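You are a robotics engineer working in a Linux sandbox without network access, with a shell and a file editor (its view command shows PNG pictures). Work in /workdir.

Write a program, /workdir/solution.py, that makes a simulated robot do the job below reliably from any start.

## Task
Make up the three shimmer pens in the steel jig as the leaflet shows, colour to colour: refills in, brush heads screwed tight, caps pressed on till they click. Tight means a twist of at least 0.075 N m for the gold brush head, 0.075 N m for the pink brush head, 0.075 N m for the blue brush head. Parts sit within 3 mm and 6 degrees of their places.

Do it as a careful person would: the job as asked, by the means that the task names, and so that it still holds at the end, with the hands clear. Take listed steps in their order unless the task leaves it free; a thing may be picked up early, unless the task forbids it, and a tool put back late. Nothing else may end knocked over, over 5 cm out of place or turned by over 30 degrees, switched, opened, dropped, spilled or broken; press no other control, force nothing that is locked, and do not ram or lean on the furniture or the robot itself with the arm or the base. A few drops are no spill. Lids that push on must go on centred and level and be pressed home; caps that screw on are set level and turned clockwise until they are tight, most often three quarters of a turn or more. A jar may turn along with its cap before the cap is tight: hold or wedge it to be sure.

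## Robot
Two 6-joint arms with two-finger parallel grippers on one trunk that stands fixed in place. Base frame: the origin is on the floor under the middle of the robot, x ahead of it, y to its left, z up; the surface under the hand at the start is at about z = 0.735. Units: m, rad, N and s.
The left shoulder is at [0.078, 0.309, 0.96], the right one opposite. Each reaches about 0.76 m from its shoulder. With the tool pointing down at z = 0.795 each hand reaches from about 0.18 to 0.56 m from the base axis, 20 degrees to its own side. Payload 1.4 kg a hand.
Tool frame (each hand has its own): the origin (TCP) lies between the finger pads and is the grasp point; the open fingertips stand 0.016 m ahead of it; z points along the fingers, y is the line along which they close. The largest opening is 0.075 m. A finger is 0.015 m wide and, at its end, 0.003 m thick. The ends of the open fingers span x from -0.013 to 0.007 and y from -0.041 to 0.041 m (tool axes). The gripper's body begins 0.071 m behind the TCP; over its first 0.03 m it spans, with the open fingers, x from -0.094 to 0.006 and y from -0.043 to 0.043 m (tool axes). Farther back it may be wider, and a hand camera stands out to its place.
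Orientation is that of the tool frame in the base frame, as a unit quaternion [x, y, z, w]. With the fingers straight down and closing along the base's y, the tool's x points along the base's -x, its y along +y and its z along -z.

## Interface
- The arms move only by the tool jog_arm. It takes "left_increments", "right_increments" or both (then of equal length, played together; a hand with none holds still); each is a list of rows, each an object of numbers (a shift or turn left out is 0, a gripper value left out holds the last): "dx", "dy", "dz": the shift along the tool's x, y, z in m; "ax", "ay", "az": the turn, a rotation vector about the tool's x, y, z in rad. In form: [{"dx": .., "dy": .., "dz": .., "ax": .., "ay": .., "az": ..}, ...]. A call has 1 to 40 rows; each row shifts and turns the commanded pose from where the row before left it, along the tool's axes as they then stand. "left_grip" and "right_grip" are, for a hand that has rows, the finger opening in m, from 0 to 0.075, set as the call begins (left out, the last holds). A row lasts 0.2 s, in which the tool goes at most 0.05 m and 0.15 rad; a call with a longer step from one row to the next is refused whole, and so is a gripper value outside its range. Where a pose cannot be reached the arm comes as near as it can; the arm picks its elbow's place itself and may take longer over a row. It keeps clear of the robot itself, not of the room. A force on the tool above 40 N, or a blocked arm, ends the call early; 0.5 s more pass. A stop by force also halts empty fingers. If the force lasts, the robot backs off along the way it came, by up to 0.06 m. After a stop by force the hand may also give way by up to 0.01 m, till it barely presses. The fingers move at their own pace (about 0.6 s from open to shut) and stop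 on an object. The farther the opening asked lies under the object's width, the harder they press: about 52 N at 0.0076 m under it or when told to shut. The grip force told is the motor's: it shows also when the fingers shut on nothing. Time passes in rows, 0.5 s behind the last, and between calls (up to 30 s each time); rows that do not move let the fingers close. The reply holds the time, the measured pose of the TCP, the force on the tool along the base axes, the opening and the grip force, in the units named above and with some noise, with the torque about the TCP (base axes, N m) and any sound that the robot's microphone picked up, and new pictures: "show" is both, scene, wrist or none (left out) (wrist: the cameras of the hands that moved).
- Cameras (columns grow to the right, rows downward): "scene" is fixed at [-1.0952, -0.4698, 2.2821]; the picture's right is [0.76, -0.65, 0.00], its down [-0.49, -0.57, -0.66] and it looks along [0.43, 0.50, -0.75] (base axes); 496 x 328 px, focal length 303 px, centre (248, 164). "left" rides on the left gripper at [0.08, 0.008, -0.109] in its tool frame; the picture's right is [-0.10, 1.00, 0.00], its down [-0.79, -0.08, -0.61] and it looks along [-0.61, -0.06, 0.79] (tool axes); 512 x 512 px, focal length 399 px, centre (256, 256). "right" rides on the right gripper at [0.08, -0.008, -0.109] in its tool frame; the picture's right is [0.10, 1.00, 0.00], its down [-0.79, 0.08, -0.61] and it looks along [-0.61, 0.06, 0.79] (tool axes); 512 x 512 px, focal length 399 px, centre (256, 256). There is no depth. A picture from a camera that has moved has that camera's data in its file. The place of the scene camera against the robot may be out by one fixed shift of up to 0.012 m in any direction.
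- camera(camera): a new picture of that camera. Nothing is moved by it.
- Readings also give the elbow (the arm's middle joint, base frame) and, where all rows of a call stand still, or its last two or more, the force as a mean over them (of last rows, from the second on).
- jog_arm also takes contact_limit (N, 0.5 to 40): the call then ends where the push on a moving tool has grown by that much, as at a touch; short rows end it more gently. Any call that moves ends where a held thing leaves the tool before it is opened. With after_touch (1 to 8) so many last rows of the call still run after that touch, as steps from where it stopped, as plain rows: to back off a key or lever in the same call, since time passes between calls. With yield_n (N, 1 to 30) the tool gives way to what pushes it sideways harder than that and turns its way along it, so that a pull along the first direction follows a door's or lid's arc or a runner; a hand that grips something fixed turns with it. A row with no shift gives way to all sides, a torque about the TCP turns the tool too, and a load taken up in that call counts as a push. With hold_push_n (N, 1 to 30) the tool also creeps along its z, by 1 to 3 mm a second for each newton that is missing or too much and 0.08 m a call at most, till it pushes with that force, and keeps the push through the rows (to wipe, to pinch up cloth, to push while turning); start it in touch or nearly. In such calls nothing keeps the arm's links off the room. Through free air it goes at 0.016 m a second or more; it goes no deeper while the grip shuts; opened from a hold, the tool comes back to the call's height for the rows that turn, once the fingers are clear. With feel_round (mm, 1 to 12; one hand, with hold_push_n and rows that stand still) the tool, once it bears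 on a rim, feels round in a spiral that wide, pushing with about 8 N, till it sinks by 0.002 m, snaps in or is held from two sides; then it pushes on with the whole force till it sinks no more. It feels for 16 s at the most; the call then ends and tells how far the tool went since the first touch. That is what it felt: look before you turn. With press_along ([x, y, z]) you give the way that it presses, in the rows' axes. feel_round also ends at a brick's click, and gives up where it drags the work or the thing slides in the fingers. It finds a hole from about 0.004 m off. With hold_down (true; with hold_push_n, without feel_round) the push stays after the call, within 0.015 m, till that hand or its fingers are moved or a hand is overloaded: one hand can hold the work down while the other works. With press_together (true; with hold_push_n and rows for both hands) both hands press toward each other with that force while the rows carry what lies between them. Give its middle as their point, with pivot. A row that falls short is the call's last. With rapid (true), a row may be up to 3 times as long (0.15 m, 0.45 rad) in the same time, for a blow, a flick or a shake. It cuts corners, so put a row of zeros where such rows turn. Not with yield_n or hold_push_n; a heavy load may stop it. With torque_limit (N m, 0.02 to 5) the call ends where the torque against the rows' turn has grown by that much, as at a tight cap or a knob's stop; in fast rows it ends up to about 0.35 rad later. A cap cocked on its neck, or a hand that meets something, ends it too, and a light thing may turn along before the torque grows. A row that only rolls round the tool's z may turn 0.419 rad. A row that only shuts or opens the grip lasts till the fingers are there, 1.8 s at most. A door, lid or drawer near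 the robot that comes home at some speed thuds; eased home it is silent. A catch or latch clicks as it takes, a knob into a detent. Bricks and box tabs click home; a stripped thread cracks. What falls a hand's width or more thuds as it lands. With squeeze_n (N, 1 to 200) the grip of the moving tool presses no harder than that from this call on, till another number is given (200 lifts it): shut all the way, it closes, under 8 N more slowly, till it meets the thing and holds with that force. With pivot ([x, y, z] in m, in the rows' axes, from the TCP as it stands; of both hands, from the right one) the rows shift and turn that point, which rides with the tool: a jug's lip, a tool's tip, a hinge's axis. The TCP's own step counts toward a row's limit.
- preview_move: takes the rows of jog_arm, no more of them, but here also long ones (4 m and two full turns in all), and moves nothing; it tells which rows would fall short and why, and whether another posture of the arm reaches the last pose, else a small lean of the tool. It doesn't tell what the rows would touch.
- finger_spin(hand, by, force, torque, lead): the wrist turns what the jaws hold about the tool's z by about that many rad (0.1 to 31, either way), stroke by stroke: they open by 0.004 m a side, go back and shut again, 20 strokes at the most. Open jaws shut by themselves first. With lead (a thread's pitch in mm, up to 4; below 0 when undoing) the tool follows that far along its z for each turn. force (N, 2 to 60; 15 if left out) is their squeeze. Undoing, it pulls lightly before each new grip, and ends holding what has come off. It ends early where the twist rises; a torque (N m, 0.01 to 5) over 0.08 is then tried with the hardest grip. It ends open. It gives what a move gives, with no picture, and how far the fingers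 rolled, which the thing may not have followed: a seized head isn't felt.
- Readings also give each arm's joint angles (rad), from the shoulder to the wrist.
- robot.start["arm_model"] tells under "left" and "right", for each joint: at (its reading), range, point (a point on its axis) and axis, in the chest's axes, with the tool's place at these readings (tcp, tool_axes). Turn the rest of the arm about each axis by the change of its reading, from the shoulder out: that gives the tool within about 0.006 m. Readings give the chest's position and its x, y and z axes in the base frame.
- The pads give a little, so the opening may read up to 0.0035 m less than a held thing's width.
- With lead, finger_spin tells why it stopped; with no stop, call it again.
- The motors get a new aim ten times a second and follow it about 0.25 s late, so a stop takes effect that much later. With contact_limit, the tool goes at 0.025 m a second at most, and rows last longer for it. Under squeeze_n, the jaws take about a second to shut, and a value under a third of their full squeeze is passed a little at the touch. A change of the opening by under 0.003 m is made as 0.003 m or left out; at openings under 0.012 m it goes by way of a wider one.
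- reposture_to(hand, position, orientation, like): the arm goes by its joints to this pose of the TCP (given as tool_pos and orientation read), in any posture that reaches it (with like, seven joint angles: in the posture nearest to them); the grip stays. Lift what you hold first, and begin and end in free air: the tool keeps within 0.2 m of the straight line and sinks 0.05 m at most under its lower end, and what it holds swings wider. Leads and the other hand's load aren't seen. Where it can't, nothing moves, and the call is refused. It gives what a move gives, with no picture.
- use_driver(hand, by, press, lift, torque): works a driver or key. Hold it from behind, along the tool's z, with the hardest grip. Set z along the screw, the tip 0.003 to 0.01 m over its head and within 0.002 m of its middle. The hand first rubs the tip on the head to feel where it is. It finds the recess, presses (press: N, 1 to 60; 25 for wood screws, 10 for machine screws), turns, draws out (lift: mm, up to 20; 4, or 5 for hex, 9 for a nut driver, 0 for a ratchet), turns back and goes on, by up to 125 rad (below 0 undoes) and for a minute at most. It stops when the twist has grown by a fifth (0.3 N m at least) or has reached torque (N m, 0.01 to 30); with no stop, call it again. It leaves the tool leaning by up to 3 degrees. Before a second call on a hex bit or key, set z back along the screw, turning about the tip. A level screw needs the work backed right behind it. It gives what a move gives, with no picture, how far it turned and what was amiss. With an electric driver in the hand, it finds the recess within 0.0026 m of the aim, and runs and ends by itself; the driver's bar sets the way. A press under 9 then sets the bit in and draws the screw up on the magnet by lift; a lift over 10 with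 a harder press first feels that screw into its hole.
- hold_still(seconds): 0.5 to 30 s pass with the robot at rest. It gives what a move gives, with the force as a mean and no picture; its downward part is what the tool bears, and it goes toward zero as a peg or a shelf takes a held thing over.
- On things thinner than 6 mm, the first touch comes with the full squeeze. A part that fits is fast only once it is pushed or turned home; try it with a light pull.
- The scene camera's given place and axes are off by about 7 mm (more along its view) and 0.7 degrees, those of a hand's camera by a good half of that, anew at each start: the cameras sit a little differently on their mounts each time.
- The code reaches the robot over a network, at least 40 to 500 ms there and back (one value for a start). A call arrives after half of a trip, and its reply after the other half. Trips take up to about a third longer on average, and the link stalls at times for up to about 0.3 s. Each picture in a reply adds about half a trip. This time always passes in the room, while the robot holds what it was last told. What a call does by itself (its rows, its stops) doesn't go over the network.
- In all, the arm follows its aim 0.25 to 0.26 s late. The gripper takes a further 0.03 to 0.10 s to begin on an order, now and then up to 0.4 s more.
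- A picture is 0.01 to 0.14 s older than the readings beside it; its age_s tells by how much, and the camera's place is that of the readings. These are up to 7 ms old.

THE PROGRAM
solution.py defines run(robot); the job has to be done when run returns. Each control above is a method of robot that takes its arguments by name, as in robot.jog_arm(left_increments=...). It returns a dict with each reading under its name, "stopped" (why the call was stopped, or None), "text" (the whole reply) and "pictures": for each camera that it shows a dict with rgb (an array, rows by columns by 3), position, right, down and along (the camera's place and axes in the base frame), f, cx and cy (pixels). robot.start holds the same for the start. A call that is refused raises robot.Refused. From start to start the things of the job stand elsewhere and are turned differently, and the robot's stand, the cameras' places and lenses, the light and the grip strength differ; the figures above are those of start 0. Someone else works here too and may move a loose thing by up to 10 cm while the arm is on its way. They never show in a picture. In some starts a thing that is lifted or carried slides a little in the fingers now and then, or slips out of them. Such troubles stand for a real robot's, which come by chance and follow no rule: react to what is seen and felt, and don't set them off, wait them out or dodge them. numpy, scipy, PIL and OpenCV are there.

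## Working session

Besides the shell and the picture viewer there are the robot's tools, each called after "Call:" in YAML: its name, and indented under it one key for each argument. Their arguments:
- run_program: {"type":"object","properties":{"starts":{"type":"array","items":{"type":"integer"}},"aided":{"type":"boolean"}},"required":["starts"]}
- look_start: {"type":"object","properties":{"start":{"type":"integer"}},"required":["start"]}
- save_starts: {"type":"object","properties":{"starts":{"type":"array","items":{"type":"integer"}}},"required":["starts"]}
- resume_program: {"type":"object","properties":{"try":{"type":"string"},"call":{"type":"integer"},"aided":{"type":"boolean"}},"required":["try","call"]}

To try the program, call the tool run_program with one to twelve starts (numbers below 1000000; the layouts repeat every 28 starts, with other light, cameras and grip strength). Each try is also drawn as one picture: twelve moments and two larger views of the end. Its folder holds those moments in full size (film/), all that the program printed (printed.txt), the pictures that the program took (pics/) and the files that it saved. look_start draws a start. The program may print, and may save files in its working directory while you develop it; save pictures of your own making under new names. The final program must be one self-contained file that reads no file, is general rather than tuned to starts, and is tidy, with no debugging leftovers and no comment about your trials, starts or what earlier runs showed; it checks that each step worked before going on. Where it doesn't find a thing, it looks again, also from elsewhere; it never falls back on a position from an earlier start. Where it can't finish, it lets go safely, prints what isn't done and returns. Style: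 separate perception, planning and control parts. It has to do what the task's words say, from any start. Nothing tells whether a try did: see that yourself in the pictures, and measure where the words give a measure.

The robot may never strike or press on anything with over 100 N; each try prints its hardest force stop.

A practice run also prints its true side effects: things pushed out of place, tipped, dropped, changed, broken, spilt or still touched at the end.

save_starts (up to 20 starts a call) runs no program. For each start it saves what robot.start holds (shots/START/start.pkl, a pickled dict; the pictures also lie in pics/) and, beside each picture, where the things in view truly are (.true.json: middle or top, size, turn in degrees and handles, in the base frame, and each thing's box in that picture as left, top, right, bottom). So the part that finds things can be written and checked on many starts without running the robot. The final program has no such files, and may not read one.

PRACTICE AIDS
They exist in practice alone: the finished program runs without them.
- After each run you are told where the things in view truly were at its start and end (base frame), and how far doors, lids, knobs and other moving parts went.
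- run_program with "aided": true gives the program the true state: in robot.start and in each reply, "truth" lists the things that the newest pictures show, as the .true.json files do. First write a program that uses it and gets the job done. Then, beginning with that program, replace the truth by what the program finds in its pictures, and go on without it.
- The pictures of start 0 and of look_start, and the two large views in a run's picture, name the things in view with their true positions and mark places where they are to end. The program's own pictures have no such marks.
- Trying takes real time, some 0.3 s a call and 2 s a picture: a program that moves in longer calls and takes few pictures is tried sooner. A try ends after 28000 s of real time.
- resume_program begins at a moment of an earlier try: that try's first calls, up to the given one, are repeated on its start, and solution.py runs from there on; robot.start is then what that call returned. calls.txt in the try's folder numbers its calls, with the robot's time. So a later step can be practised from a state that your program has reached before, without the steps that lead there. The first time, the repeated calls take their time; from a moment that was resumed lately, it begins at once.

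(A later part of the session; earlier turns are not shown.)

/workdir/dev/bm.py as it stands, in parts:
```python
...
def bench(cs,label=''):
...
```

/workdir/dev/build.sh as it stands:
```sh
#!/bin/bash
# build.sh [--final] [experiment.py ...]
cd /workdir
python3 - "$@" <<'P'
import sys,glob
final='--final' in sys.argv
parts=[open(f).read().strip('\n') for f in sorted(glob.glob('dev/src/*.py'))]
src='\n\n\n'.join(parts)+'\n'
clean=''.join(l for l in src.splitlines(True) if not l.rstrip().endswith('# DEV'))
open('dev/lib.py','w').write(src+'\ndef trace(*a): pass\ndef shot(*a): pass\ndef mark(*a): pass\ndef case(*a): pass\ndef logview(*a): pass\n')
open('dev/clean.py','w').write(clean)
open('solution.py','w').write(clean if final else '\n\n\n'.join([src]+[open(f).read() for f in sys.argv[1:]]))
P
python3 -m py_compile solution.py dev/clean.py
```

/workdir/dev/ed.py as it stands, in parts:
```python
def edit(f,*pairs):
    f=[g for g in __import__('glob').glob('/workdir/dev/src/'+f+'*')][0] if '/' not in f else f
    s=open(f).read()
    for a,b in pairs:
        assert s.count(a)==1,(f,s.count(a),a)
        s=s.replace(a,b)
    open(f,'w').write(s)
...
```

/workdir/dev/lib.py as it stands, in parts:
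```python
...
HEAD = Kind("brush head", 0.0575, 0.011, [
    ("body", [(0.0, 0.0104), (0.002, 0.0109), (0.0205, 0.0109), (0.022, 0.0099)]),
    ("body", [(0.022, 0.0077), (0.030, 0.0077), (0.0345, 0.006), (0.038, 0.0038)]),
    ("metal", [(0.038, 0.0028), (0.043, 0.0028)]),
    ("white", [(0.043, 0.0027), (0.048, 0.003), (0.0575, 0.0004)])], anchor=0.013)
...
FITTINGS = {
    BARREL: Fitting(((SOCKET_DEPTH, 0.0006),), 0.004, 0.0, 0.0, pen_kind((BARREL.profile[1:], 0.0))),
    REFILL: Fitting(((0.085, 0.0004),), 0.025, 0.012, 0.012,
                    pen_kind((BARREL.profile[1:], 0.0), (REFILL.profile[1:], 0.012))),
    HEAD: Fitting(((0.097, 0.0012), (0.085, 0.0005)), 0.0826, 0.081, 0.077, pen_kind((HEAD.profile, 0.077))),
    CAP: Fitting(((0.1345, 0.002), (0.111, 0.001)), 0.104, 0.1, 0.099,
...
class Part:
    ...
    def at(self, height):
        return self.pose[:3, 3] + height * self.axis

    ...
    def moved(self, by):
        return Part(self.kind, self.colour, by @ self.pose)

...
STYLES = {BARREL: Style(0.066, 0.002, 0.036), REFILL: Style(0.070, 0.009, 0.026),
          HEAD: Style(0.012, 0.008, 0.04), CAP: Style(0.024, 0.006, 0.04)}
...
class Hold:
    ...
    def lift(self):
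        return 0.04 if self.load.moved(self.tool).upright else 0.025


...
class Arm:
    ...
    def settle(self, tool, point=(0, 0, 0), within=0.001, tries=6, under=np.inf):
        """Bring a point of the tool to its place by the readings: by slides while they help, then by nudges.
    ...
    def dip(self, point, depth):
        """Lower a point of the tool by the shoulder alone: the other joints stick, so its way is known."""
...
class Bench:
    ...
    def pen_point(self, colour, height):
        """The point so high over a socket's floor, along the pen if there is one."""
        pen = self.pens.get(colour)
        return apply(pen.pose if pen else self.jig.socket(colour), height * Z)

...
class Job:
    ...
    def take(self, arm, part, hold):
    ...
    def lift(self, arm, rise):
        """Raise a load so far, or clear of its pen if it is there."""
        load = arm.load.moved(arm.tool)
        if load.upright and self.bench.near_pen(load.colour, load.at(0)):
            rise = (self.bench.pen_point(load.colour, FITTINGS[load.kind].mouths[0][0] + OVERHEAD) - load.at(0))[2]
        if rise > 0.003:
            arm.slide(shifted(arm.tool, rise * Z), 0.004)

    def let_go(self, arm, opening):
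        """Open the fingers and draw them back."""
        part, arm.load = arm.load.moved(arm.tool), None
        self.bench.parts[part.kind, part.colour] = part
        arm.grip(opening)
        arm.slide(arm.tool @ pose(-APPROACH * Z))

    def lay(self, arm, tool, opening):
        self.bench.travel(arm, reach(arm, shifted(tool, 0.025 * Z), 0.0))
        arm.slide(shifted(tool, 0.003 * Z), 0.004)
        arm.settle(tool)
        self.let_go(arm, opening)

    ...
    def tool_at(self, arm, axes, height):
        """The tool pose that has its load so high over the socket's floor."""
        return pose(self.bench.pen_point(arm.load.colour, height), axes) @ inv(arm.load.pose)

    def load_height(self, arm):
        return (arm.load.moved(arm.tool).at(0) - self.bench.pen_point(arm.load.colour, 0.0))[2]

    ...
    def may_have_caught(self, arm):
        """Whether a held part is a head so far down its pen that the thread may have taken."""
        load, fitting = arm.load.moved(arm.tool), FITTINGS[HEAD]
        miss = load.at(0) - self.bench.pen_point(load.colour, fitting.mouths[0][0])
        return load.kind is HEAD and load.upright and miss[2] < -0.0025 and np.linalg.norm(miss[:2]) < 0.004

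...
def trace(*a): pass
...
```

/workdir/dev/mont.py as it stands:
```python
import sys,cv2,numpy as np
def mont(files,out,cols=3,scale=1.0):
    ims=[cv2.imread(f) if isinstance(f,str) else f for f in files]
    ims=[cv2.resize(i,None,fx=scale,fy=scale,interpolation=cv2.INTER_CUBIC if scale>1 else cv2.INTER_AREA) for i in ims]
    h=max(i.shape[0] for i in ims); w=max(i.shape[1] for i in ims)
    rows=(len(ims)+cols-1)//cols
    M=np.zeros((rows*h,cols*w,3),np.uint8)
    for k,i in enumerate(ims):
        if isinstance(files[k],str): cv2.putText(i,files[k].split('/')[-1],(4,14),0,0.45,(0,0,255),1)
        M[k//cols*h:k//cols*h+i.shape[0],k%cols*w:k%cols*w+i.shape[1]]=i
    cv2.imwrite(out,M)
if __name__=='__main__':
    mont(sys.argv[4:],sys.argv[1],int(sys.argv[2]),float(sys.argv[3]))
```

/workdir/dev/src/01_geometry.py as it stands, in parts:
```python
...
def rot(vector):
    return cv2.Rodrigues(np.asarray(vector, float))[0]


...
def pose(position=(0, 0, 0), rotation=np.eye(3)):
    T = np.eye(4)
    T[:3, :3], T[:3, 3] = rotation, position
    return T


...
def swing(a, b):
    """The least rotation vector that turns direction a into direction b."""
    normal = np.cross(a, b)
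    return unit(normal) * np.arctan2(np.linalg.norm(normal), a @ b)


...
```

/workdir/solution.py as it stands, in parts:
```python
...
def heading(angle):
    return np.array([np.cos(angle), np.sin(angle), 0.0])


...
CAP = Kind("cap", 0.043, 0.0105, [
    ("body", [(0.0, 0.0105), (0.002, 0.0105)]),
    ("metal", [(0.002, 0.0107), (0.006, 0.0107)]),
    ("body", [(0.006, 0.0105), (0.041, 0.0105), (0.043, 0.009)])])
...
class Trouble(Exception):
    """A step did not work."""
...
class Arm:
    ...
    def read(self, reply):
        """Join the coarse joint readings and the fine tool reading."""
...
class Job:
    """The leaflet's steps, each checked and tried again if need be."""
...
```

```bash
cd /workdir/dev && ls ../runs/042_start71/snap06[5-9]* ../runs/042_start61/snap0[78][0-9]* | tr '\n' ' '; OMP_NUM_THREADS=1 python3 mont.py /tmp/m1.jpg 4 1.0 ../runs/042_start71/snap0674_*.jpg ../runs/042_start71/snap0678_*.jpg ../runs/042_start71/snap0693_*.jpg ../runs/042_start61/snap0791_*.jpg ../runs/042_start61/snap0811_*.jpg; sed -n 150,166p ../runs/042_start71/trace.txt | cut -c1-200; cat src/02_things.py | sed -n 1,213p
```

```text
../runs/042_start61/snap0708_052.jpg ../runs/042_start61/snap0719_053.jpg ../runs/042_start61/snap0719_054.jpg ../runs/042_start61/snap0723_055.jpg ../runs/042_start61/snap0748_056.jpg ../runs/042_start61/snap0748_057.jpg ../runs/042_start61/snap0752_058.jpg ../runs/042_start61/snap0766_059.jpg ../runs/042_start61/snap0766_060.jpg ../runs/042_start61/snap0791_061.jpg ../runs/042_start61/snap0791_062.jpg ../runs/042_start61/snap0795_063.jpg ../runs/042_start61/snap0811_064.jpg ../runs/042_start61/snap0811_065.jpg ../runs/042_start61/snap0857_066.jpg ../runs/042_start61/snap0857_067.jpg ../runs/042_start61/snap0861_068.jpg ../runs/042_start61/snap0875_069.jpg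 ../runs/042_start61/snap0875_070.jpg ../runs/042_start71/snap0650_051.jpg ../runs/042_start71/snap0650_052.jpg ../runs/042_start71/snap0674_053.jpg ../runs/042_start71/snap0674_054.jpg ../runs/042_start71/snap0678_055.jpg ../runs/042_start71/snap0693_056.jpg ../runs/042_start71/snap0693_057.jpg  606  895  pre True support 0.82 presence 0.90 [ 0.26  0.04 -0.01  0.01  0.19 -3.33]
 608  898  slid [ 0.23 -2.73 -3.02 -1.31  0.58 -1.78]
 609  899  settled [ 0.38 -0.24 -0.71  8.39 -1.14  0.61]
 610  901  width 0.0204
 631  931 options pink [[(0.93, [416.0, -189.0]), (0.43, [419.0, -212.0]), (0.38, [413.0, -208.0]), (0.37, [428.0, -213.0])], [(0.45, [417.0, -198.0]), (0.4, [419.0, -203.0])]]
 631  931 direct pink brush head right [ 415.62 -189.45  751.92] [-0.13  0.99  0.01] cost 0.00 lean 57 open 0.040 
 635  939  pre True support 0.97 presence 0.97 [ 0.19 -0.02 -0.01  0.09 -0.01 -3.97]
 637  943  slid [ 1.35 -2.96 -2.29 -1.92 -5.14 -3.44]
 639  945  settled [  0.23   0.98  -1.17  -1.54 -12.82  -1.03]
 640  947  width 0.0204
 650  966   sight pen ['0.91', '0.75/139 d0.72[ 0.23 -0.27  0.48]', '0.92/112 d0.39[ 0.03 -0.04  0.29]'] part 0.87 188 [ 1.01  0.84  1.25 -1.34 22.89  0.66]
 654  970   sight pen ['0.93', '0.77/164 d0.54[ 0.1  -0.15  0.47]', '0.95/116 d0.38[ 0.01 -0.07  0.38]'] part 0.91 199 [  0.64   0.45  -0.     7.53 -11.84  -0.08]
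 654  970    gap [-0.54  0.4  -0.   -0.    0.    0.  ] height 4.0
 658  972   sight pen ['0.93', '0.83/165 d0.60[ 0.23 -0.23 -2.5 ]', '0.93/100 d0.38[ 0.02 -0.07  0.42]'] part 0.72 158 [-0.2  -0.19  0.18  1.49 -4.94  0.1 ]
 658  972    dipped [-0.35 -1.2  -8.01]
 658  972 TROUBLE brush head pink INJECT after first mouth
 658  972   SET DOWN 0.0889898510869177
# ======================================================================================
# What the things and the hands look like
# ======================================================================================

COLOURS = ("gold", "pink", "blue")
GRID_PITCH = 0.02
DESK_Z = 0.735
MAT_Z = 0.741
JIG_HEIGHT = 0.03
JIG_HALF = (0.032, 0.095)
SOCKET_PITCH = 0.06
SOCKET_DEPTH = 0.0225
TAG_CORNERS = np.array([(-0.0323, 0.0155, 0), (-0.0173, 0.0155, 0), (-0.0173, -0.0155, 0), (-0.0323, -0.0155, 0)])
SOCKET_CORNERS = np.array([0.0125 * heading(-k * 60 * DEG) for k in range(6)])


@dataclass(eq=False)
class Kind:
    """One kind of part. 'body' paint is the pen's own colour; the anchor is a height at which it is stout."""
    name: str
    length: float
    radius: float
    profile: list
    sides: int = 32
    anchor: float = None

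    def __post_init__(self):
        self.anchor = self.anchor or self.length / 2
        self.pieces = [lathe(rings, paint, self.sides if i == 0 else 32)
                       for i, (paint, rings) in enumerate(self.profile)]
        self.heights = np.arange(0.001, self.length, 0.002)
        rings = np.array([ring for _, rings in self.profile for ring in rings])
        self.radii = np.interp(self.heights, rings[:, 0], rings[:, 1])
        ends = [rings[-1][0] for _, rings in self.profile]
        self.paints = np.array([self.profile[i][0] for i in np.searchsorted(ends, self.heights)])


BARREL = Kind("barrel", 0.085, 0.009, [
    ("body", [(0.0, 0.0104), (0.077, 0.0104)]),
    ("body", [(0.077, 0.0073), (0.085, 0.0072)])], sides=6)
REFILL = Kind("refill", 0.085, 0.0048, [
    ("body", [(0.0, 0.0048), (0.073, 0.0048)]),
    ("white", [(0.073, 0.0048), (0.085, 0.0048)])])
HEAD = Kind("brush head", 0.0575, 0.011, [
    ("body", [(0.0, 0.0104), (0.002, 0.0109), (0.0205, 0.0109), (0.022, 0.0099)]),
    ("body", [(0.022, 0.0077), (0.030, 0.0077), (0.0345, 0.006), (0.038, 0.0038)]),
    ("metal", [(0.038, 0.0028), (0.043, 0.0028)]),
    ("white", [(0.043, 0.0027), (0.048, 0.003), (0.0575, 0.0004)])], anchor=0.013)
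NOSE_DOWN = 16 * DEG
CAP = Kind("cap", 0.043, 0.0105, [
    ("body", [(0.0, 0.0105), (0.002, 0.0105)]),
    ("metal", [(0.002, 0.0107), (0.006, 0.0107)]),
    ("body", [(0.006, 0.0105), (0.041, 0.0105), (0.043, 0.009)])])


@dataclass
class Fitting:
    """How a kind of part joins a pen, in heights of its lower end over the socket's floor.

    It has to be lined up at each of the mouths, given with their tolerances; it may be let go from
    'release' down, comes to 'rest', and is at 'home' once screwed or pressed. Then the pen looks like 'pen'.
    """
    mouths: tuple
    release: float
    rest: float
    home: float
    pen: Kind


def pen_kind(*layers):
    """A barrel's body with more pieces on it, each lot raised by so much."""
    profile = BARREL.profile[:1] + [(paint, [(z + height, r) for z, r in rings])
                                    for pieces, height in layers for paint, rings in pieces]
    return Kind("pen", profile[-1][1][-1][0], BARREL.radius, profile, sides=6)


FITTINGS = {
    BARREL: Fitting(((SOCKET_DEPTH, 0.0006),), 0.004, 0.0, 0.0, pen_kind((BARREL.profile[1:], 0.0))),
    REFILL: Fitting(((0.085, 0.0004),), 0.025, 0.012, 0.012,
                    pen_kind((BARREL.profile[1:], 0.0), (REFILL.profile[1:], 0.012))),
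    HEAD: Fitting(((0.097, 0.0012), (0.085, 0.0005)), 0.0826, 0.081, 0.077, pen_kind((HEAD.profile, 0.077))),
    CAP: Fitting(((0.1345, 0.002), (0.111, 0.001)), 0.104, 0.1, 0.099,
                 pen_kind((HEAD.profile[:1], 0.077), (CAP.profile, 0.099)))}

JIG_BLOCK = box((-JIG_HALF[0], JIG_HALF[0]), (-JIG_HALF[1], JIG_HALF[1]), (-JIG_HEIGHT, 0.0))

# A rack's reach beyond the feet of its parts in x and y, and its height.
RACKS = {BARREL: (0.0185, 0.0205, 0.016), REFILL: (0.013, 0.015, 0.022)}
BACKDROP = box((0.0, 0.3), (-1.0, 1.0), (0.0, 0.28))
TRUNK = box((-0.15, 0.155), (-0.42, 0.42), (0.7, 1.05))

OPEN = 0.075

# Hand, in the tool frame. A finger's y is measured outward from its pad.
FINGER_PIECES = [
    [(0.0065, y, z) for y, z in ((0, 0.016), (0.003, 0.016), (0, -0.014), (0.0076, -0.014))]
    + [(x, y, z) for x, z, t in ((-0.004, 0.016, 0.003), (-0.031, -0.014, 0.0076)) for y in (0, t)],
    [(x, y, z) for z, back, t in ((-0.014, -0.031, 0.0076), (-0.034, -0.05, 0.016))
     for x in (0.0065, back) for y in (0, t)],
    [(x, y, z) for z, back, t in ((-0.034, -0.05, 0.016), (-0.052, -0.094, 0.024),
                                  (-0.07, -0.094, 0.024))
     for x in (0.0065, back) for y in (0, t)]]
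FINGERS = {sign: [Piece(np.array(points) * (1, sign, 1)) for points in FINGER_PIECES]
           for sign in (-1, 1)}
HAND_BODY = [box((-0.094, 0.0065), (-0.05, 0.05), (-0.095, -0.062)),
             box((-0.08, -0.01), (-0.033, 0.033), (-0.2, -0.095)),
             box((-0.01, 0.07), (-0.014, 0.014), (-0.128, -0.114)),
             box((0.062, 0.11), (-0.027, 0.027), (-0.14, -0.095))]
# Edges of a finger that its own camera sees against the background, each from end to end.
FINGER_EDGES = np.array([
    [(0.00616, 0.02455, -0.05366), (0.00616, 0.00738, -0.01263)],
    [(0.00591, 0.00760, -0.01258), (0.00602, 0.00240, 0.01639)],
    [(0.00555, 0.00260, 0.01569), (0.00554, 0.00000, 0.01415)],
    [(-0.00341, 0.00004, 0.01629), (-0.01717, 0.00004, 0.00115)],
    [(-0.01716, 0.00001, 0.00115), (-0.04053, 0.00160, -0.02469)]])


def hand_solids(tool, opening):
    """The hand's convex pieces, each with its pose."""
    solids = [(piece, tool) for piece in HAND_BODY]
    for sign, pieces in FINGERS.items():
        solids += [(piece, tool @ pose(sign * opening / 2 * Y)) for piece in pieces]
    return solids


@dataclass(eq=False)
class Part:
    kind: Kind
    colour: str
    pose: np.ndarray = None

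    def __str__(self):
        return f"{self.colour} {self.kind.name}"

    @property
    def axis(self):
        return self.pose[:3, 2]

    def at(self, height):
        return self.pose[:3, 3] + height * self.axis

    @property
    def middle(self):
        return self.at(self.kind.length / 2)

    @property
    def upright(self):
        return self.axis[2] > 0.8

    @property
    def bottom(self):
        """The height of its lowest point."""
        return (self.balls() @ (0, 0, 1, -1)).min()

    def moved(self, by):
        return Part(self.kind, self.colour, by @ self.pose)

    def square_to(self, direction):
        """Turn the part about its axis, by the least angle that has a flat face this way."""
        spin = wrap(azimuth(direction @ self.pose[:3, :3]) - np.pi / 2, 2 * np.pi / self.kind.sides)
        self.pose = self.pose @ pose(rotation=rot(spin * Z))

    def solids(self):
        return [(piece, self.pose) for piece in self.kind.pieces]

    def rests(self):
        """How a part that is laid down so may come to rest: a head can sink on its nose."""
        if self.kind is not HEAD:
            return [self]
        edge = self.at(0.021) - HEAD.radius * Z
        return [self, Part(HEAD, self.colour, turned(self.pose, NOSE_DOWN * unit(np.cross(Z, self.axis)), edge))]

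    def balls(self):
        """The part as a row of balls: x, y, z, radius."""
        heights, radii = self.kind.heights[1::2], self.kind.radii[1::2]
        inset = np.clip(heights, radii * 0.6, self.kind.length - radii * 0.6)
        return np.c_[self.pose[:3, 3] + inset[:, None] * self.axis, radii]


def racks_under(parts):
    """The solid of the rack in which some parts of one kind stand: a list of one or none."""
    feet = np.array([part.at(0) for part in parts if part.upright])
    if not len(feet):
        return []
    x, y, height = RACKS[parts[0].kind]
    low, high = feet.min(axis=0), feet.max(axis=0)
    return [(box((low[0] - x, high[0] + x), (low[1] - y, high[1] + y), (MAT_Z, MAT_Z + height)), np.eye(4))]


@dataclass
class Jig:
    """Its frame lies in the middle of its top; each colour's socket is so far along its y."""
    pose: np.ndarray
    sockets: dict

    def socket(self, colour):
        """The frame of a socket's floor."""
        return self.pose @ pose(self.sockets[colour] * Y - SOCKET_DEPTH * Z)

    def solids(self):
        return [(JIG_BLOCK, self.pose)]


@dataclass
class Mat:
    """The cutting mat from corner to corner."""
    low: np.ndarray
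    high: np.ndarray

    def floor(self, places, margin=0.0):
        """The height of the mat or the desk at these places."""
        xy = np.asarray(places)[..., :2]
        return np.where(((xy > self.low - margin) & (xy < self.high + margin)).all(axis=-1), MAT_Z, DESK_Z)
```

View /tmp/m1.jpg

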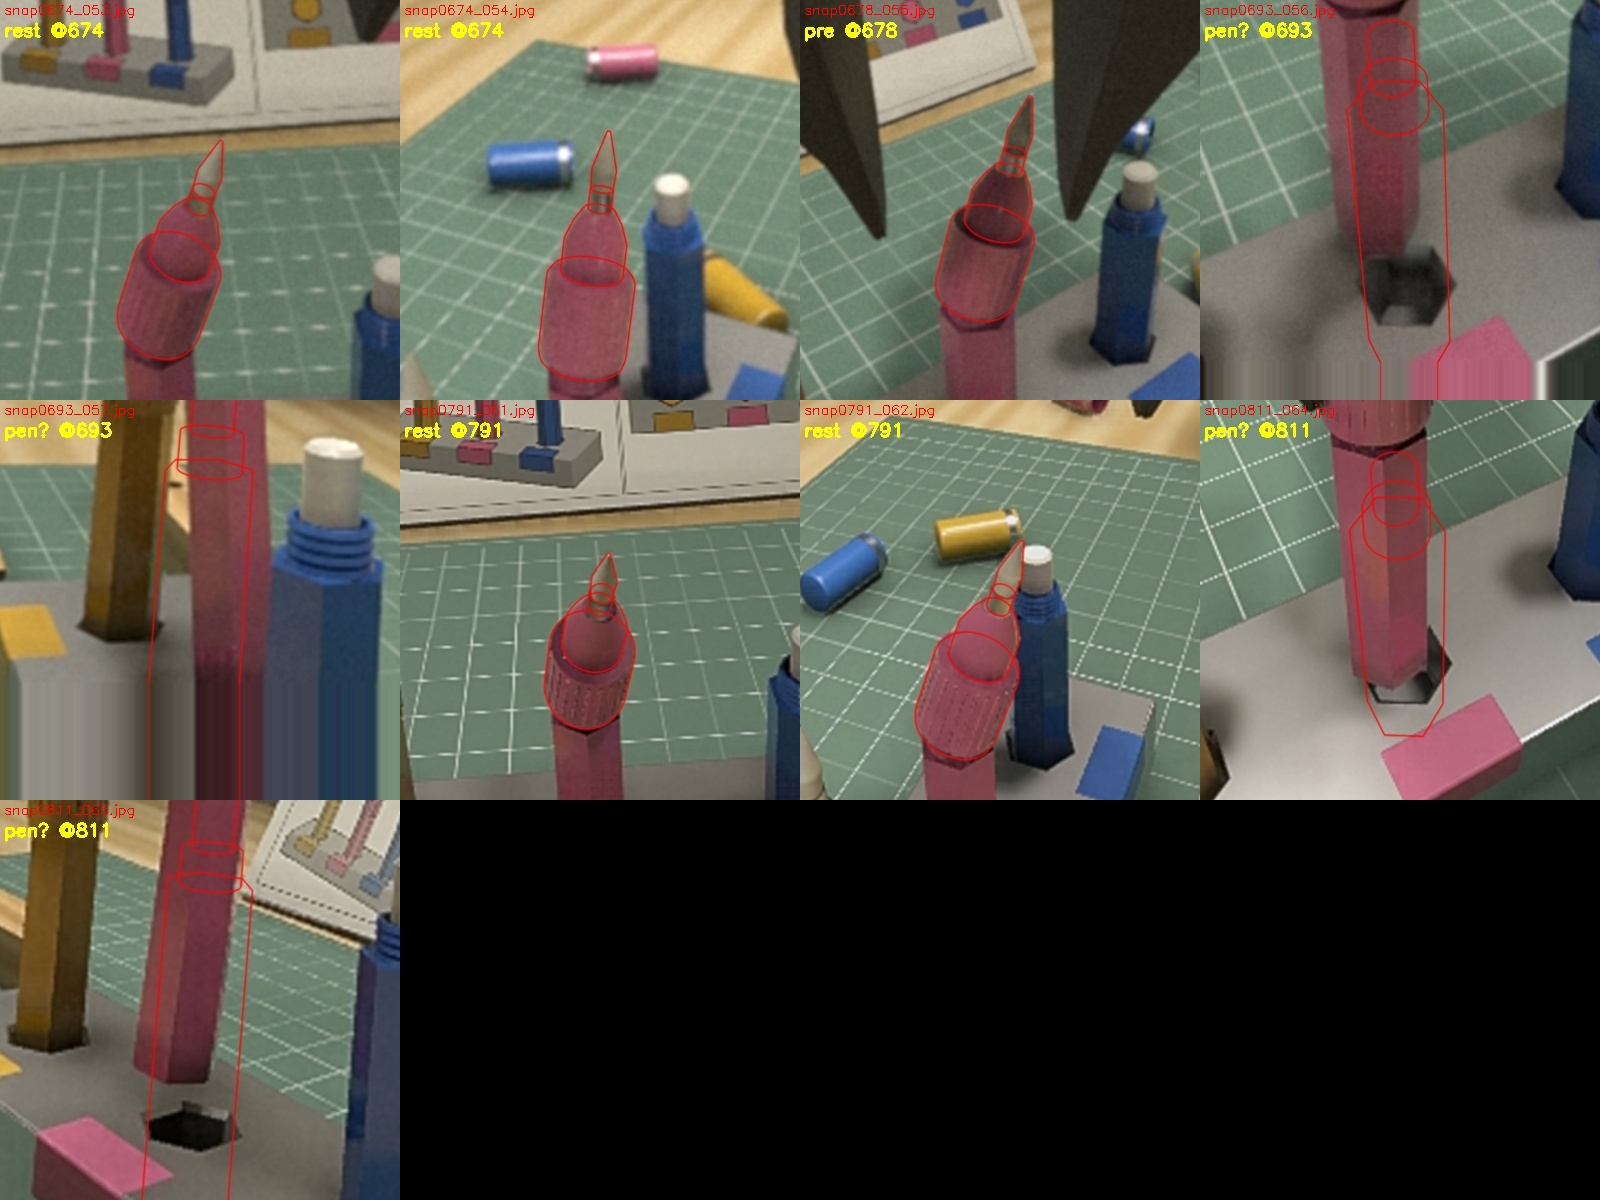

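```bash
cd /workdir && grep -h "TROUBLE brush head" runs/03[2-9]_start*/trace.txt runs/041_start*/trace.txt | sed 's/^ *[0-9]* *[0-9]* //' | sed 's/gold\|pink\|blue/C/g' | sort | uniq -c | sort -rn; echo; for s in 71 57 55 61 66 4; do echo "== $s"; grep -A9 "INJECT over\|INJECT after\|INJECT caught" runs/042_start$s/trace.txt | grep "INJECT\|SET DOWN\| rest \|direct\|relay\|work\|TROUBLE" | cut -c1-200 | sed "s/\['.*'\]//"; done
```

```text
     10 TROUBLE brush head C the place of the C pen is not as it was
     10 TROUBLE brush head C the C brush head is not to be seen
     10 TROUBLE brush head C no hand can take the C brush head where it is
      7 TROUBLE brush head C the held thing left the tool (injected)
      2 TROUBLE brush head C the C brush head is not to be made out in the fingers
      2 TROUBLE brush head C the C brush head does not find its way in
      2 TROUBLE brush head C the C brush head cannot be seated as it is held
      1 TROUBLE brush head C there is no clear way for the right arm
      1 TROUBLE brush head C the left arm was stopped in row 14 (left hand): the held thing left the tool; the commanded pose is now the measured one
      1 TROUBLE brush head C the C brush head is no longer where it was

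== 71
 469  611 TROUBLE brush head gold INJECT over the rim, off centre
 469  611   SET DOWN 0.09034035464942158
 485  635  rest  0.85 224 [ 0.06 -0.34 -0.59] [-0.    0.01  1.  ]
 485  635  work left lean 22 sweep 120
 658  972 TROUBLE brush head pink INJECT after first mouth
 658  972   SET DOWN 0.0889898510869177
 674  995  rest  0.92 242 [0.49 0.13 2.08] [-0.03 -0.31  0.95]
 674  995 direct pink brush head left [509.36  61.52 859.48] [-0.03 -0.31  0.95] cost 0.35 lean 28 open 0.040 
 693 1025 TROUBLE brush head pink the place of the pink pen is not as it was
 960 1395 TROUBLE brush head blue INJECT caught and lifted
 960 1395   SET DOWN 0.08678120749989604
 976 1417  rest  0.90 234 [ 0.17  0.   -1.21] [-0.  0.  1.]
 976 1417  work left lean 22 sweep 120
== 57
 534  727 TROUBLE brush head gold INJECT over the rim, off centre
 534  727   SET DOWN 0.08796485309796453
 550  752  rest  0.83 219 [ 0.24 -0.07  0.28] [-0.  0.  1.]
 550  752  work left lean 22 sweep 120
 708 1070 TROUBLE brush head pink INJECT after first mouth
 708 1070   SET DOWN 0.09046409544464862
 724 1095  rest  0.86 228 [ 0.26  0.18 -0.95] [-0.01 -0.    1.  ]
 724 1095  work right lean 22 sweep 120
 935 1494 TROUBLE brush head blue INJECT caught and lifted
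 935 1494   SET DOWN 0.08721596804262288
 951 1518  rest  0.87 231 [ 0.1   0.07 -1.  ] [-0.  0.  1.]
 951 1518  work right lean 22 sweep 120
== 55
 492  632 TROUBLE brush head gold INJECT over the rim, off centre
 492  632   SET DOWN 0.09048871251245061
 508  658  rest  0.86 227 [0.17 0.08 0.36] [-0.    0.01  1.  ]
 508  658  work left lean 22 sweep 120
 701 1037 TROUBLE brush head pink INJECT after first mouth
 701 1037   SET DOWN 0.09167208878419508
 717 1062  rest  0.85 225 [ 0.04 -0.01 -0.88] [ 0. -0.  1.]
 717 1062  work right lean 22 sweep 120
 911 1412 TROUBLE brush head blue INJECT caught and lifted
 911 1412   SET DOWN 0.0840736386896902
 927 1436  rest  0.91 241 [ 0.07  0.06 -0.88] [-0.01 -0.    1.  ]
 927 1436  work right lean 22 sweep 120
== 61
 584  837 TROUBLE brush head gold INJECT over the rim, off centre
 584  837   SET DOWN 0.08785151859435925
 600  863  rest  0.85 223 [ 0.14 -0.18  0.14] [-0.  0.  1.]
 600  863  work left lean 22 sweep 120
 775 1226 TROUBLE brush head pink INJECT after first mouth
 775 1226   SET DOWN 0.08913168987177522
 791 1251  rest  0.89 230 [ 0.4  -0.1   1.48] [-0.3  -0.13  0.95]
 791 1251 direct pink brush head left [481.8   66.33 859.17] [-0.3  -0.13  0.95] cost 0.26 lean 13 open 0.040 
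 811 1287 TROUBLE brush head pink the place of the pink pen is not as it was
1093 1719 TROUBLE brush head blue INJECT caught and lifted
1093 1719   SET DOWN 0.08527254154785369
1109 1744  rest  0.90 235 [ 0.29  0.06 -1.23] [-0. -0.  1.]
1109 1744  work left lean 22 sweep 120
== 66
 470  640 TROUBLE brush head gold INJECT over the rim, off centre
 470  640   SET DOWN 0.09034600859097985
 486  666  rest  0.88 233 [ 0.24 -0.01 -0.99] [-0.01 -0.    1.  ]
 486  666  work right lean 22 sweep 120
 658 1019 TROUBLE brush head pink INJECT after first mouth
 658 1019   SET DOWN 0.08906100164030273
 674 1043  rest  0.91 240 [ 0.02  0.29 -1.11] [-0.  0.  1.]
 674 1043  work right lean 22 sweep 120
 840 1364 TROUBLE brush head blue INJECT caught and lifted
 840 1364   SET DOWN 0.0868725907804695
 856 1388  rest  0.88 235 [-0.12 -0.04 -0.37] [-0. -0.  1.]
 856 1388  work right lean 22 sweep 120
== 4
 479  610 TROUBLE brush head gold INJECT over the rim, off centre
 479  610   SET DOWN 0.09097946202124796
 495  634  rest  0.92 242 [ 0.04 -0.1  -0.81] [-0.  0.  1.]
 495  634  work left lean 22 sweep 120
 652  939 TROUBLE brush head pink INJECT after first mouth
 652  939   SET DOWN 0.09026418713709439
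 668  964  rest  0.91 239 [ 0.3  -0.14  0.46] [-0.  0.  1.]
 668  964  work left lean 22 sweep 120
 916 1381 TROUBLE brush head blue INJECT caught and lifted
 916 1381   SET DOWN 0.08727528677830387
 932 1403  rest  0.93 246 [ 0.12 -0.05 -0.97] [-0. -0.  1.]
 932 1403  work right lean 22 sweep 120
```

```bash
cd /workdir && cat dev/src/07_control.py; sed -n 1,147p dev/src/01_geometry.py | grep -n "^def \|^class "
```

```text
# ======================================================================================
# Control
# ======================================================================================

class Trouble(Exception):
    """A step did not work."""


def jog_row(A, B):
    return dict(zip(("dx", "dy", "dz", "ax", "ay", "az"), map(float, to_twist(inv(A) @ B))))


class Arm:
    """One arm, steered by its joints: each is a soft spring with friction, so its aim has to
    lead it by a lag that depends on its load and on the way it goes."""
    FRICTION = np.array([0.006, -0.002, 0.008, 0.010, 0.0106, 0.011])
    FRICTION_BY_LEVER = np.array([0.0, 0.063, 0.022, 0.066, 0.073, 0.0])
    SAG = np.array([0.0, 0.0034, -0.0054, 0.001, 0.0, 0.0])
    SAG_BY_LEVER = np.array([0.0, 0.018, -0.017, 0.052, 0.176, 0.0])
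    SLIDING = np.array([0.5, 1.0, 1.0, 1.0, 1.0, 1.0])
    GAP_WEIGHT = np.array([1.0, 1.0, 0.6, 0.02, 0.02, 0.02])
    KICK = np.array([2.0, 1.5, 1.35, 1.3, 1.45, 1.25])
    KICK_SCATTER = np.array([0.002, 0.0007, 0.0008, 0.0008, 0.0005, 0.0005])

    def __init__(self, rig, side):
        start = rig.robot.start
        self.rig, self.side = rig, side
        self.chain = Chain(start["arm_model"][side], np.round(start["chest position"], 2))
        self.calibration = Calibration(self.chain)
        self.aim = self.chain.rest.copy()
        self.kick = np.zeros((3, 6))
        self.tints = []
        self.load = None
        self.read(start)
        self.mount = inv(self.chain.forward(self.q)) @ picture_pose(start["pictures"][side])

    def read(self, reply):
        """Join the coarse joint readings and the fine tool reading."""
        q = np.array(reply[self.side + "_joint angles"])[JOINTS]
        tool = pose(reply[self.side + "_tool_pos"], Rotation.from_quat(reply[self.side + "_orientation"]).as_matrix())
        weight = np.r_[[12.0] * 3, [1.0] * 3]
        jacobian = self.chain.jacobian(q) * weight[:, None]
        self.q = q + np.linalg.solve(jacobian.T @ jacobian + np.eye(6),
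                                     jacobian.T @ (pose_gap(self.chain.forward(q), tool) * weight))
        self.opening = reply[self.side + "_gripper_width"]
        self.torque = np.array(reply[self.side + "_ft_torque"])

    @property
    def tool(self):
        return self.calibration.tool(self.q, self.aim - self.q)

    @property
    def holding(self):
        return self.load is not None and self.opening > self.load.kind.radius

    def stands_as(self, view):
        """Take the tool to be where its own camera's newest view has been placed."""
        self.calibration.pin(self.q, self.aim - self.q, view.camera @ inv(self.mount))

    def sag_and_friction(self, q):
        """The lead at which the joints rest easy, and how much more makes them slide."""
        lever = self.chain.jacobian(q, Calibration.HAND_MIDDLE)[2]
        return self.SAG + self.SAG_BY_LEVER * lever, self.FRICTION + self.FRICTION_BY_LEVER * np.abs(lever)

    def easy_aim(self, q):
        return q + self.sag_and_friction(q)[0]

    def push_lead(self, q, point, force):
        """The lead that makes a point of the tool push down so hard."""
        return -force * self.chain.jacobian(q, point)[2] / STIFFNESS

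    def send(self, aims, opening=None, rests=0, **options):
        """Lead the joints' aim through a list of angles."""
        rows = []
        for last, aim in zip([self.aim] + aims, aims):
            gap = pose_gap(self.chain.forward(last), self.chain.forward(aim))
            count = int(max(np.linalg.norm(gap[:3]) / 0.035, np.linalg.norm(gap[3:]) / 0.11,
                            np.abs(aim - last).max() / 0.11)) + 1
            poses = [self.chain.forward(q) for q in np.linspace(last, aim, count + 1)]
            rows += [jog_row(A, B) for A, B in zip(poses, poses[1:])]
        rows += [{"dx": 0.0}] * rests
        if opening is not None:
            options[self.side + "_grip"] = float(opening)
        for first in range(0, len(rows), 40):
            stopped = self.rig.call("jog_arm", **{self.side + "_increments": rows[first:first + 40]}, **options)
            if stopped:
                self.take_aim()
                raise Trouble(f"the {self.side} arm was {stopped}")
        self.aim = ([self.aim] + aims)[-1].copy()
        if self.load and not self.holding:
            raise Trouble(f"the {self.load} left the fingers")

    def take_aim(self):
        """Set the aim outright to where the arm stands; rows alone let it drift."""
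        aim = np.clip(self.easy_aim(self.q), *self.chain.limits.T)
        tool = self.chain.forward(aim)
        if not self.rig.call("reposture_to", hand=self.side, position=tool[:3, 3].tolist(),
                             orientation=Rotation.from_matrix(tool[:3, :3]).as_quat().tolist(),
                             like=np.insert(aim, 2, 0.0).tolist()):
            self.aim = aim

    def relax(self):
        self.send([self.easy_aim(self.q)])

    def drive(self, path, opening=None, point=None, force=0.0):
        """Run through joint readings in one go, a point of the tool pushing down so hard."""
        def aim_at(q, way):
            sag, friction = self.sag_and_friction(q)
            return q + sag + way * friction * self.SLIDING + (self.push_lead(q, point, force) if force else 0.0)

        self.kick *= 0.5
        ways = np.clip(np.diff([self.q] + path, axis=0) / 0.004, -1, 1)
        self.send([aim_at(self.q, ways[0])] + [aim_at(q, way) for q, way in zip(path, ways)], opening)

    def follow(self, path, opening=None):
        self.drive(path, opening)
        self.relax()

    def slide(self, tool, step=0.006):
        """Take the tool straight to a pose, so far in each row."""
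        path = line(self, self.tool, tool, step)
        if path is None:
            raise Trouble(f"the {self.side} arm cannot go straight there")
        self.follow(path)

    def grip(self, opening, squeeze=20.0):
        self.send([], opening, rests=3, squeeze_n=float(squeeze))

    def nudge(self, gap, point, within):
        """Close a small gap at a point of the tool. A steady lead would make a joint stick and
        then jump, so each gets a short kick, whose strength is learnt from what the last ones did."""
        effect = self.chain.jacobian(self.q, point) * self.GAP_WEIGHT[:, None]
        step = fewest_turns(effect, gap * self.GAP_WEIGHT, self.KICK_SCATTER, within / 2)
        sag, friction = self.sag_and_friction(self.q)
        way, before, joints = np.sign(step).astype(int), self.q, np.arange(6)
        strength = self.KICK * friction + self.kick[way, joints] + 2.0 * np.minimum(np.abs(step), 0.012)
        self.send([before + sag + way * strength, before + sag])
        short = way * (step - (self.q - before))
        self.kick[way, joints] += np.clip(1.3 * short, -0.3 * friction, 0.2 * friction)
        self.kick = np.minimum(self.kick, 0.8 * friction)

    def settle(self, tool, point=(0, 0, 0), within=0.001, tries=6, under=np.inf):
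        """Bring a point of the tool to its place by the readings: by slides while they help, then by nudges.

        A point that has got so far 'under' its place is left there.
        """
        before_slide = np.inf
        for _ in range(tries):
            gap = pose_gap(self.tool @ pose(point), tool @ pose(point))
            miss = np.linalg.norm(gap * self.GAP_WEIGHT)
            if miss < within or gap[2] > under:
                break
            if 0.005 < miss < 0.8 * before_slide:
                before_slide = miss
                self.slide(tool, 0.003)
            else:
                self.nudge(gap, point, within)

    def dipping(self, point, depth):
        """The shift of a point of the tool that sinks so deep by the shoulder alone."""
        way = self.chain.jacobian(self.q, point)[:3, 1]
        return way * depth / -way[2]

    def dip(self, point, depth):
        """Lower a point of the tool by the shoulder alone: the other joints stick, so its way is known."""
        turn = np.eye(6)[1] * depth / -self.chain.jacobian(self.q, point)[2, 1]
        sag, friction = self.sag_and_friction(self.q)
        start = self.q + sag + np.sign(turn) * friction
        self.send([start + turn * share for share in (0.2, 0.6, 1.0, 1.2)])
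        self.relax()


class Rig:
    """The robot with both arms, their cameras and its microphone."""

    def __init__(self, robot):
        self.robot = robot
        self.arms = [Arm(self, "left"), Arm(self, "right")]
        self.left, self.right = self.arms
        self.clicks = 0

    def other(self, arm):
        return self.right if arm is self.left else self.left

    def call(self, name, **arguments):
        """Make a move; gives why it was refused or stopped, or None."""
        try:
            reply = getattr(self.robot, name)(**arguments)
        except self.robot.Refused as refusal:
            trace('REFUSED', name, refusal)  # DEV
            return f"refused: {refusal}"
        self.reply = reply  # DEV
        for arm in self.arms:
            arm.read(reply)
        self.clicks += any(sound in str(reply.get("heard")) for sound in ("snap", "click"))
        return reply["stopped"]

    def picture(self, arm):
        return self.robot.camera(camera=arm.side)["pictures"][arm.side]

    def look(self, arm):
        """A new view from a hand. Where it shows the grid, the arm's model learns from it."""
        view = View(self.picture(arm), arm.tool @ arm.mount)
        tint = np.median(arm.tints, axis=0) if arm.tints else np.ones(3)
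        view.rgb /= tint
        found = locate_on_grid(view)
        if found:
            camera, doubt, colour = found
            seen = arm.calibration.learn(arm.q, arm.aim - arm.q, camera @ inv(arm.mount), doubt)
            if seen is not None:
                view.camera, view.doubt = seen @ arm.mount, doubt
                if len(arm.tints) < 7:
                    arm.tints.append(tint * colour / MAT_RGB)
                    view.rgb *= tint / np.median(arm.tints, axis=0)
        view.hands = [solid for each in self.arms for solid in hand_solids(each.tool, each.opening)]
        logview(view, arm)  # DEV
        return view
28:def unit(v):
32:def wrap(angle, period=2 * np.pi):
36:def heading(angle):
40:def azimuth(v):
44:def rot(vector):
48:def rotvec(matrix):
52:def pose(position=(0, 0, 0), rotation=np.eye(3)):
58:def inv(T):
62:def apply(T, points):
66:def from_twist(twist):
70:def to_twist(T):
74:def pose_gap(A, B):
79:def shifted(T, shift):
83:def turned(T, vector, about):
89:def swing(a, b):
95:def blend(A, B, share):
100:def axis_pose(origin, axis):
104:def tool_axes(bearing, lean):
112:class Piece:
134:def distance_to(solids, points):
140:def box(xs, ys, zs, paint=None):
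144:def lathe(profile, paint=None, sides=32):
```

```bash
cd /workdir/dev && sed -n 86,103p src/01_geometry.py && cat ed.py | head -40 && cat e61.py && cat > /tmp/ed1.py <<'EOF'
from ed import edit
edit('09',
("""            self.take(arm, target, hold)
            if laying is None:
                return arm
            self.lay(arm, laying, hold.opening)
            in_doubt = True
""","""            self.take(arm, target, hold)
            if self.may_have_caught(arm):
                self.set_down(arm)
            else:
                self.lift(arm, hold.lift)
                if laying is None:
                    return arm
                self.lay(arm, laying, hold.opening)
            in_doubt = True
"""),
("""        arm.load = Part(part.kind, part.colour, hold.load.pose)
        self.lift(arm, hold.lift)
""","""        arm.load = Part(part.kind, part.colour, hold.load.pose)
"""),
("""    def draw_back(self, arm):
        \"\"\"Get a hand away from what it was at: a load straight up, empty fingers open and backward.

        A head that could pull its pen out of the jig is set down on it instead.
        \"\"\"
        if arm.holding and self.may_have_caught(arm):
            trace('  SET DOWN', self.load_height(arm))  # DEV
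            arm.dip(arm.load.at(0), max(self.load_height(arm) - FITTINGS[HEAD].rest, 0.001))
            self.let_go(arm, STYLES[HEAD].opening)
""","""    def set_down(self, arm):
        \"\"\"Stand such a head upright on the neck and let it go, since lifting it could pull the pen out of the jig.\"\"\"
        load, end = arm.load.moved(arm.tool), arm.load.at(0)
        trace('  SET DOWN', self.load_height(arm), load.axis)  # DEV
        axes = rot(swing(load.axis, Z)) @ load.pose[:3, :3]
        arm.settle(self.tool_at(arm, axes, self.load_height(arm)), end, 0.0008, under=0.004)
        trace('   upright', (arm.load.moved(arm.tool).at(0) - self.bench.pen_point(load.colour, 0.081)) * 1e3, arm.load.moved(arm.tool).axis)  # DEV
        arm.dip(end, max(self.load_height(arm) - FITTINGS[HEAD].rest, 0.001))
        self.let_go(arm, STYLES[HEAD].opening)

    def draw_back(self, arm):
        \"\"\"Get a hand away from what it was at: a load straight up, empty fingers open and backward.\"\"\"
        if arm.holding and self.may_have_caught(arm):
            self.set_down(arm)
"""))
EOF
PYTHONPATH=. python3 /tmp/ed1.py
```

```text
    return pose(about + R @ (T[:3, 3] - about), R @ T[:3, :3])


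def swing(a, b):
    """The least rotation vector that turns direction a into direction b."""
    normal = np.cross(a, b)
    return unit(normal) * np.arctan2(np.linalg.norm(normal), a @ b)


def blend(A, B, share):
    turn = rotvec(A[:3, :3].T @ B[:3, :3])
    return pose(A[:3, 3] + share * (B[:3, 3] - A[:3, 3]), A[:3, :3] @ rot(share * turn))


def axis_pose(origin, axis):
    return pose(origin, rot(swing(Z, unit(axis))))


def edit(f,*pairs):
    f=[g for g in __import__('glob').glob('/workdir/dev/src/'+f+'*')][0] if '/' not in f else f
    s=open(f).read()
    for a,b in pairs:
        assert s.count(a)==1,(f,s.count(a),a)
        s=s.replace(a,b)
    open(f,'w').write(s)
def between(f,start,end,new):
    """replace from the line starting with start up to (not including) end"""
    f=[g for g in __import__('glob').glob('/workdir/dev/src/'+f+'*')][0] if '/' not in f else f
    s=open(f).read(); assert s.count(start)==1,(start,s.count(start))
    i=s.index(start); j=s.index(end,i+len(start)) if end else len(s)
    open(f,'w').write(s[:i]+new+s[j:])
_fit=Job.fit
def fit(self,kind,colour):
    if kind in (BARREL,REFILL): _fit(self,kind,colour)
Job.fit=fit
```

```bash
cd /workdir && cat > dev/e63.py <<'EOF'
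_lu=Job.line_up; DONE=set(); _fit=Job.fit; RNG=np.random.default_rng(5)
def line_up(self,arm,axes,mouth,tolerance,aside):
    c=arm.load.colour
    if arm.load.kind is HEAD and mouth<0.09 and c not in DONE:
        DONE.add(c); a=RNG.uniform(0,6.28)+1e4*self.bench.jig.pose[0,3]
        _lu(self,arm,axes,mouth,tolerance,{'gold':0.0014,'pink':0.0018,'blue':0.0022}[c]*heading(a))
        arm.dip(arm.load.at(0), max(self.load_height(arm) - FITTINGS[HEAD].rest, 0.001))
        self.let_go(arm, STYLES[HEAD].opening)
        raise Trouble('INJECT left on the rim')
    _lu(self,arm,axes,mouth,tolerance,aside)
def fit(self,kind,colour):
    if kind is not CAP: _fit(self,kind,colour)
Job.line_up=line_up; Job.fit=fit
EOF
cat dev/x0.py dev/e63.py > dev/x1.py; dev/build.sh dev/x1.py; python3 -c "import ast;ast.parse(open('solution.py').read())"; cat dev/sum.sh; for r in 038 041 042; do echo -n "$r missed: "; cat runs/${r}_start*/trace.txt | grep -c MISSED; echo -n " dipped: "; cat runs/${r}_start*/trace.txt | grep -c " dipped"; echo -n " gap: "; cat runs/${r}_start*/trace.txt | grep -c "   gap "; echo -n " sunk: ";  cat runs/${r}_start*/trace.txt | grep -c SUNK; done
```

```text
#!/bin/bash
# sum.sh run-number : troubles per start
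for d in $(ls -d /workdir/runs/$1_start* | sort -t t -k3 -n); do echo "== $(basename $d) $(grep END $d/trace.txt) missed $(grep -c MISSED $d/trace.txt) relays $(grep -c ' relay' $d/trace.txt)"; grep -E "TROUBLE|!!|REFUSED|CRASH" $d/trace.txt | grep -v "snap None" | awk '{n=$1; $1="";$2=""; if ($0!=last) {if (c>1) printf " x%d",c; if (last!="") printf "\n"; printf "   %s%s",n,substr($0,1,150); c=1; last=$0} else c++} END {if (c>1) printf " x%d",c; if (last!="") printf "\n"}' | sed 's/TROUBLE //'; done
038 missed: 22
 dipped: 235
 gap: 565
 sunk: 0
041 missed: 7
 dipped: 220
 gap: 533
 sunk: 0
042 missed: 4
 dipped: 96
 gap: 235
 sunk: 3
```

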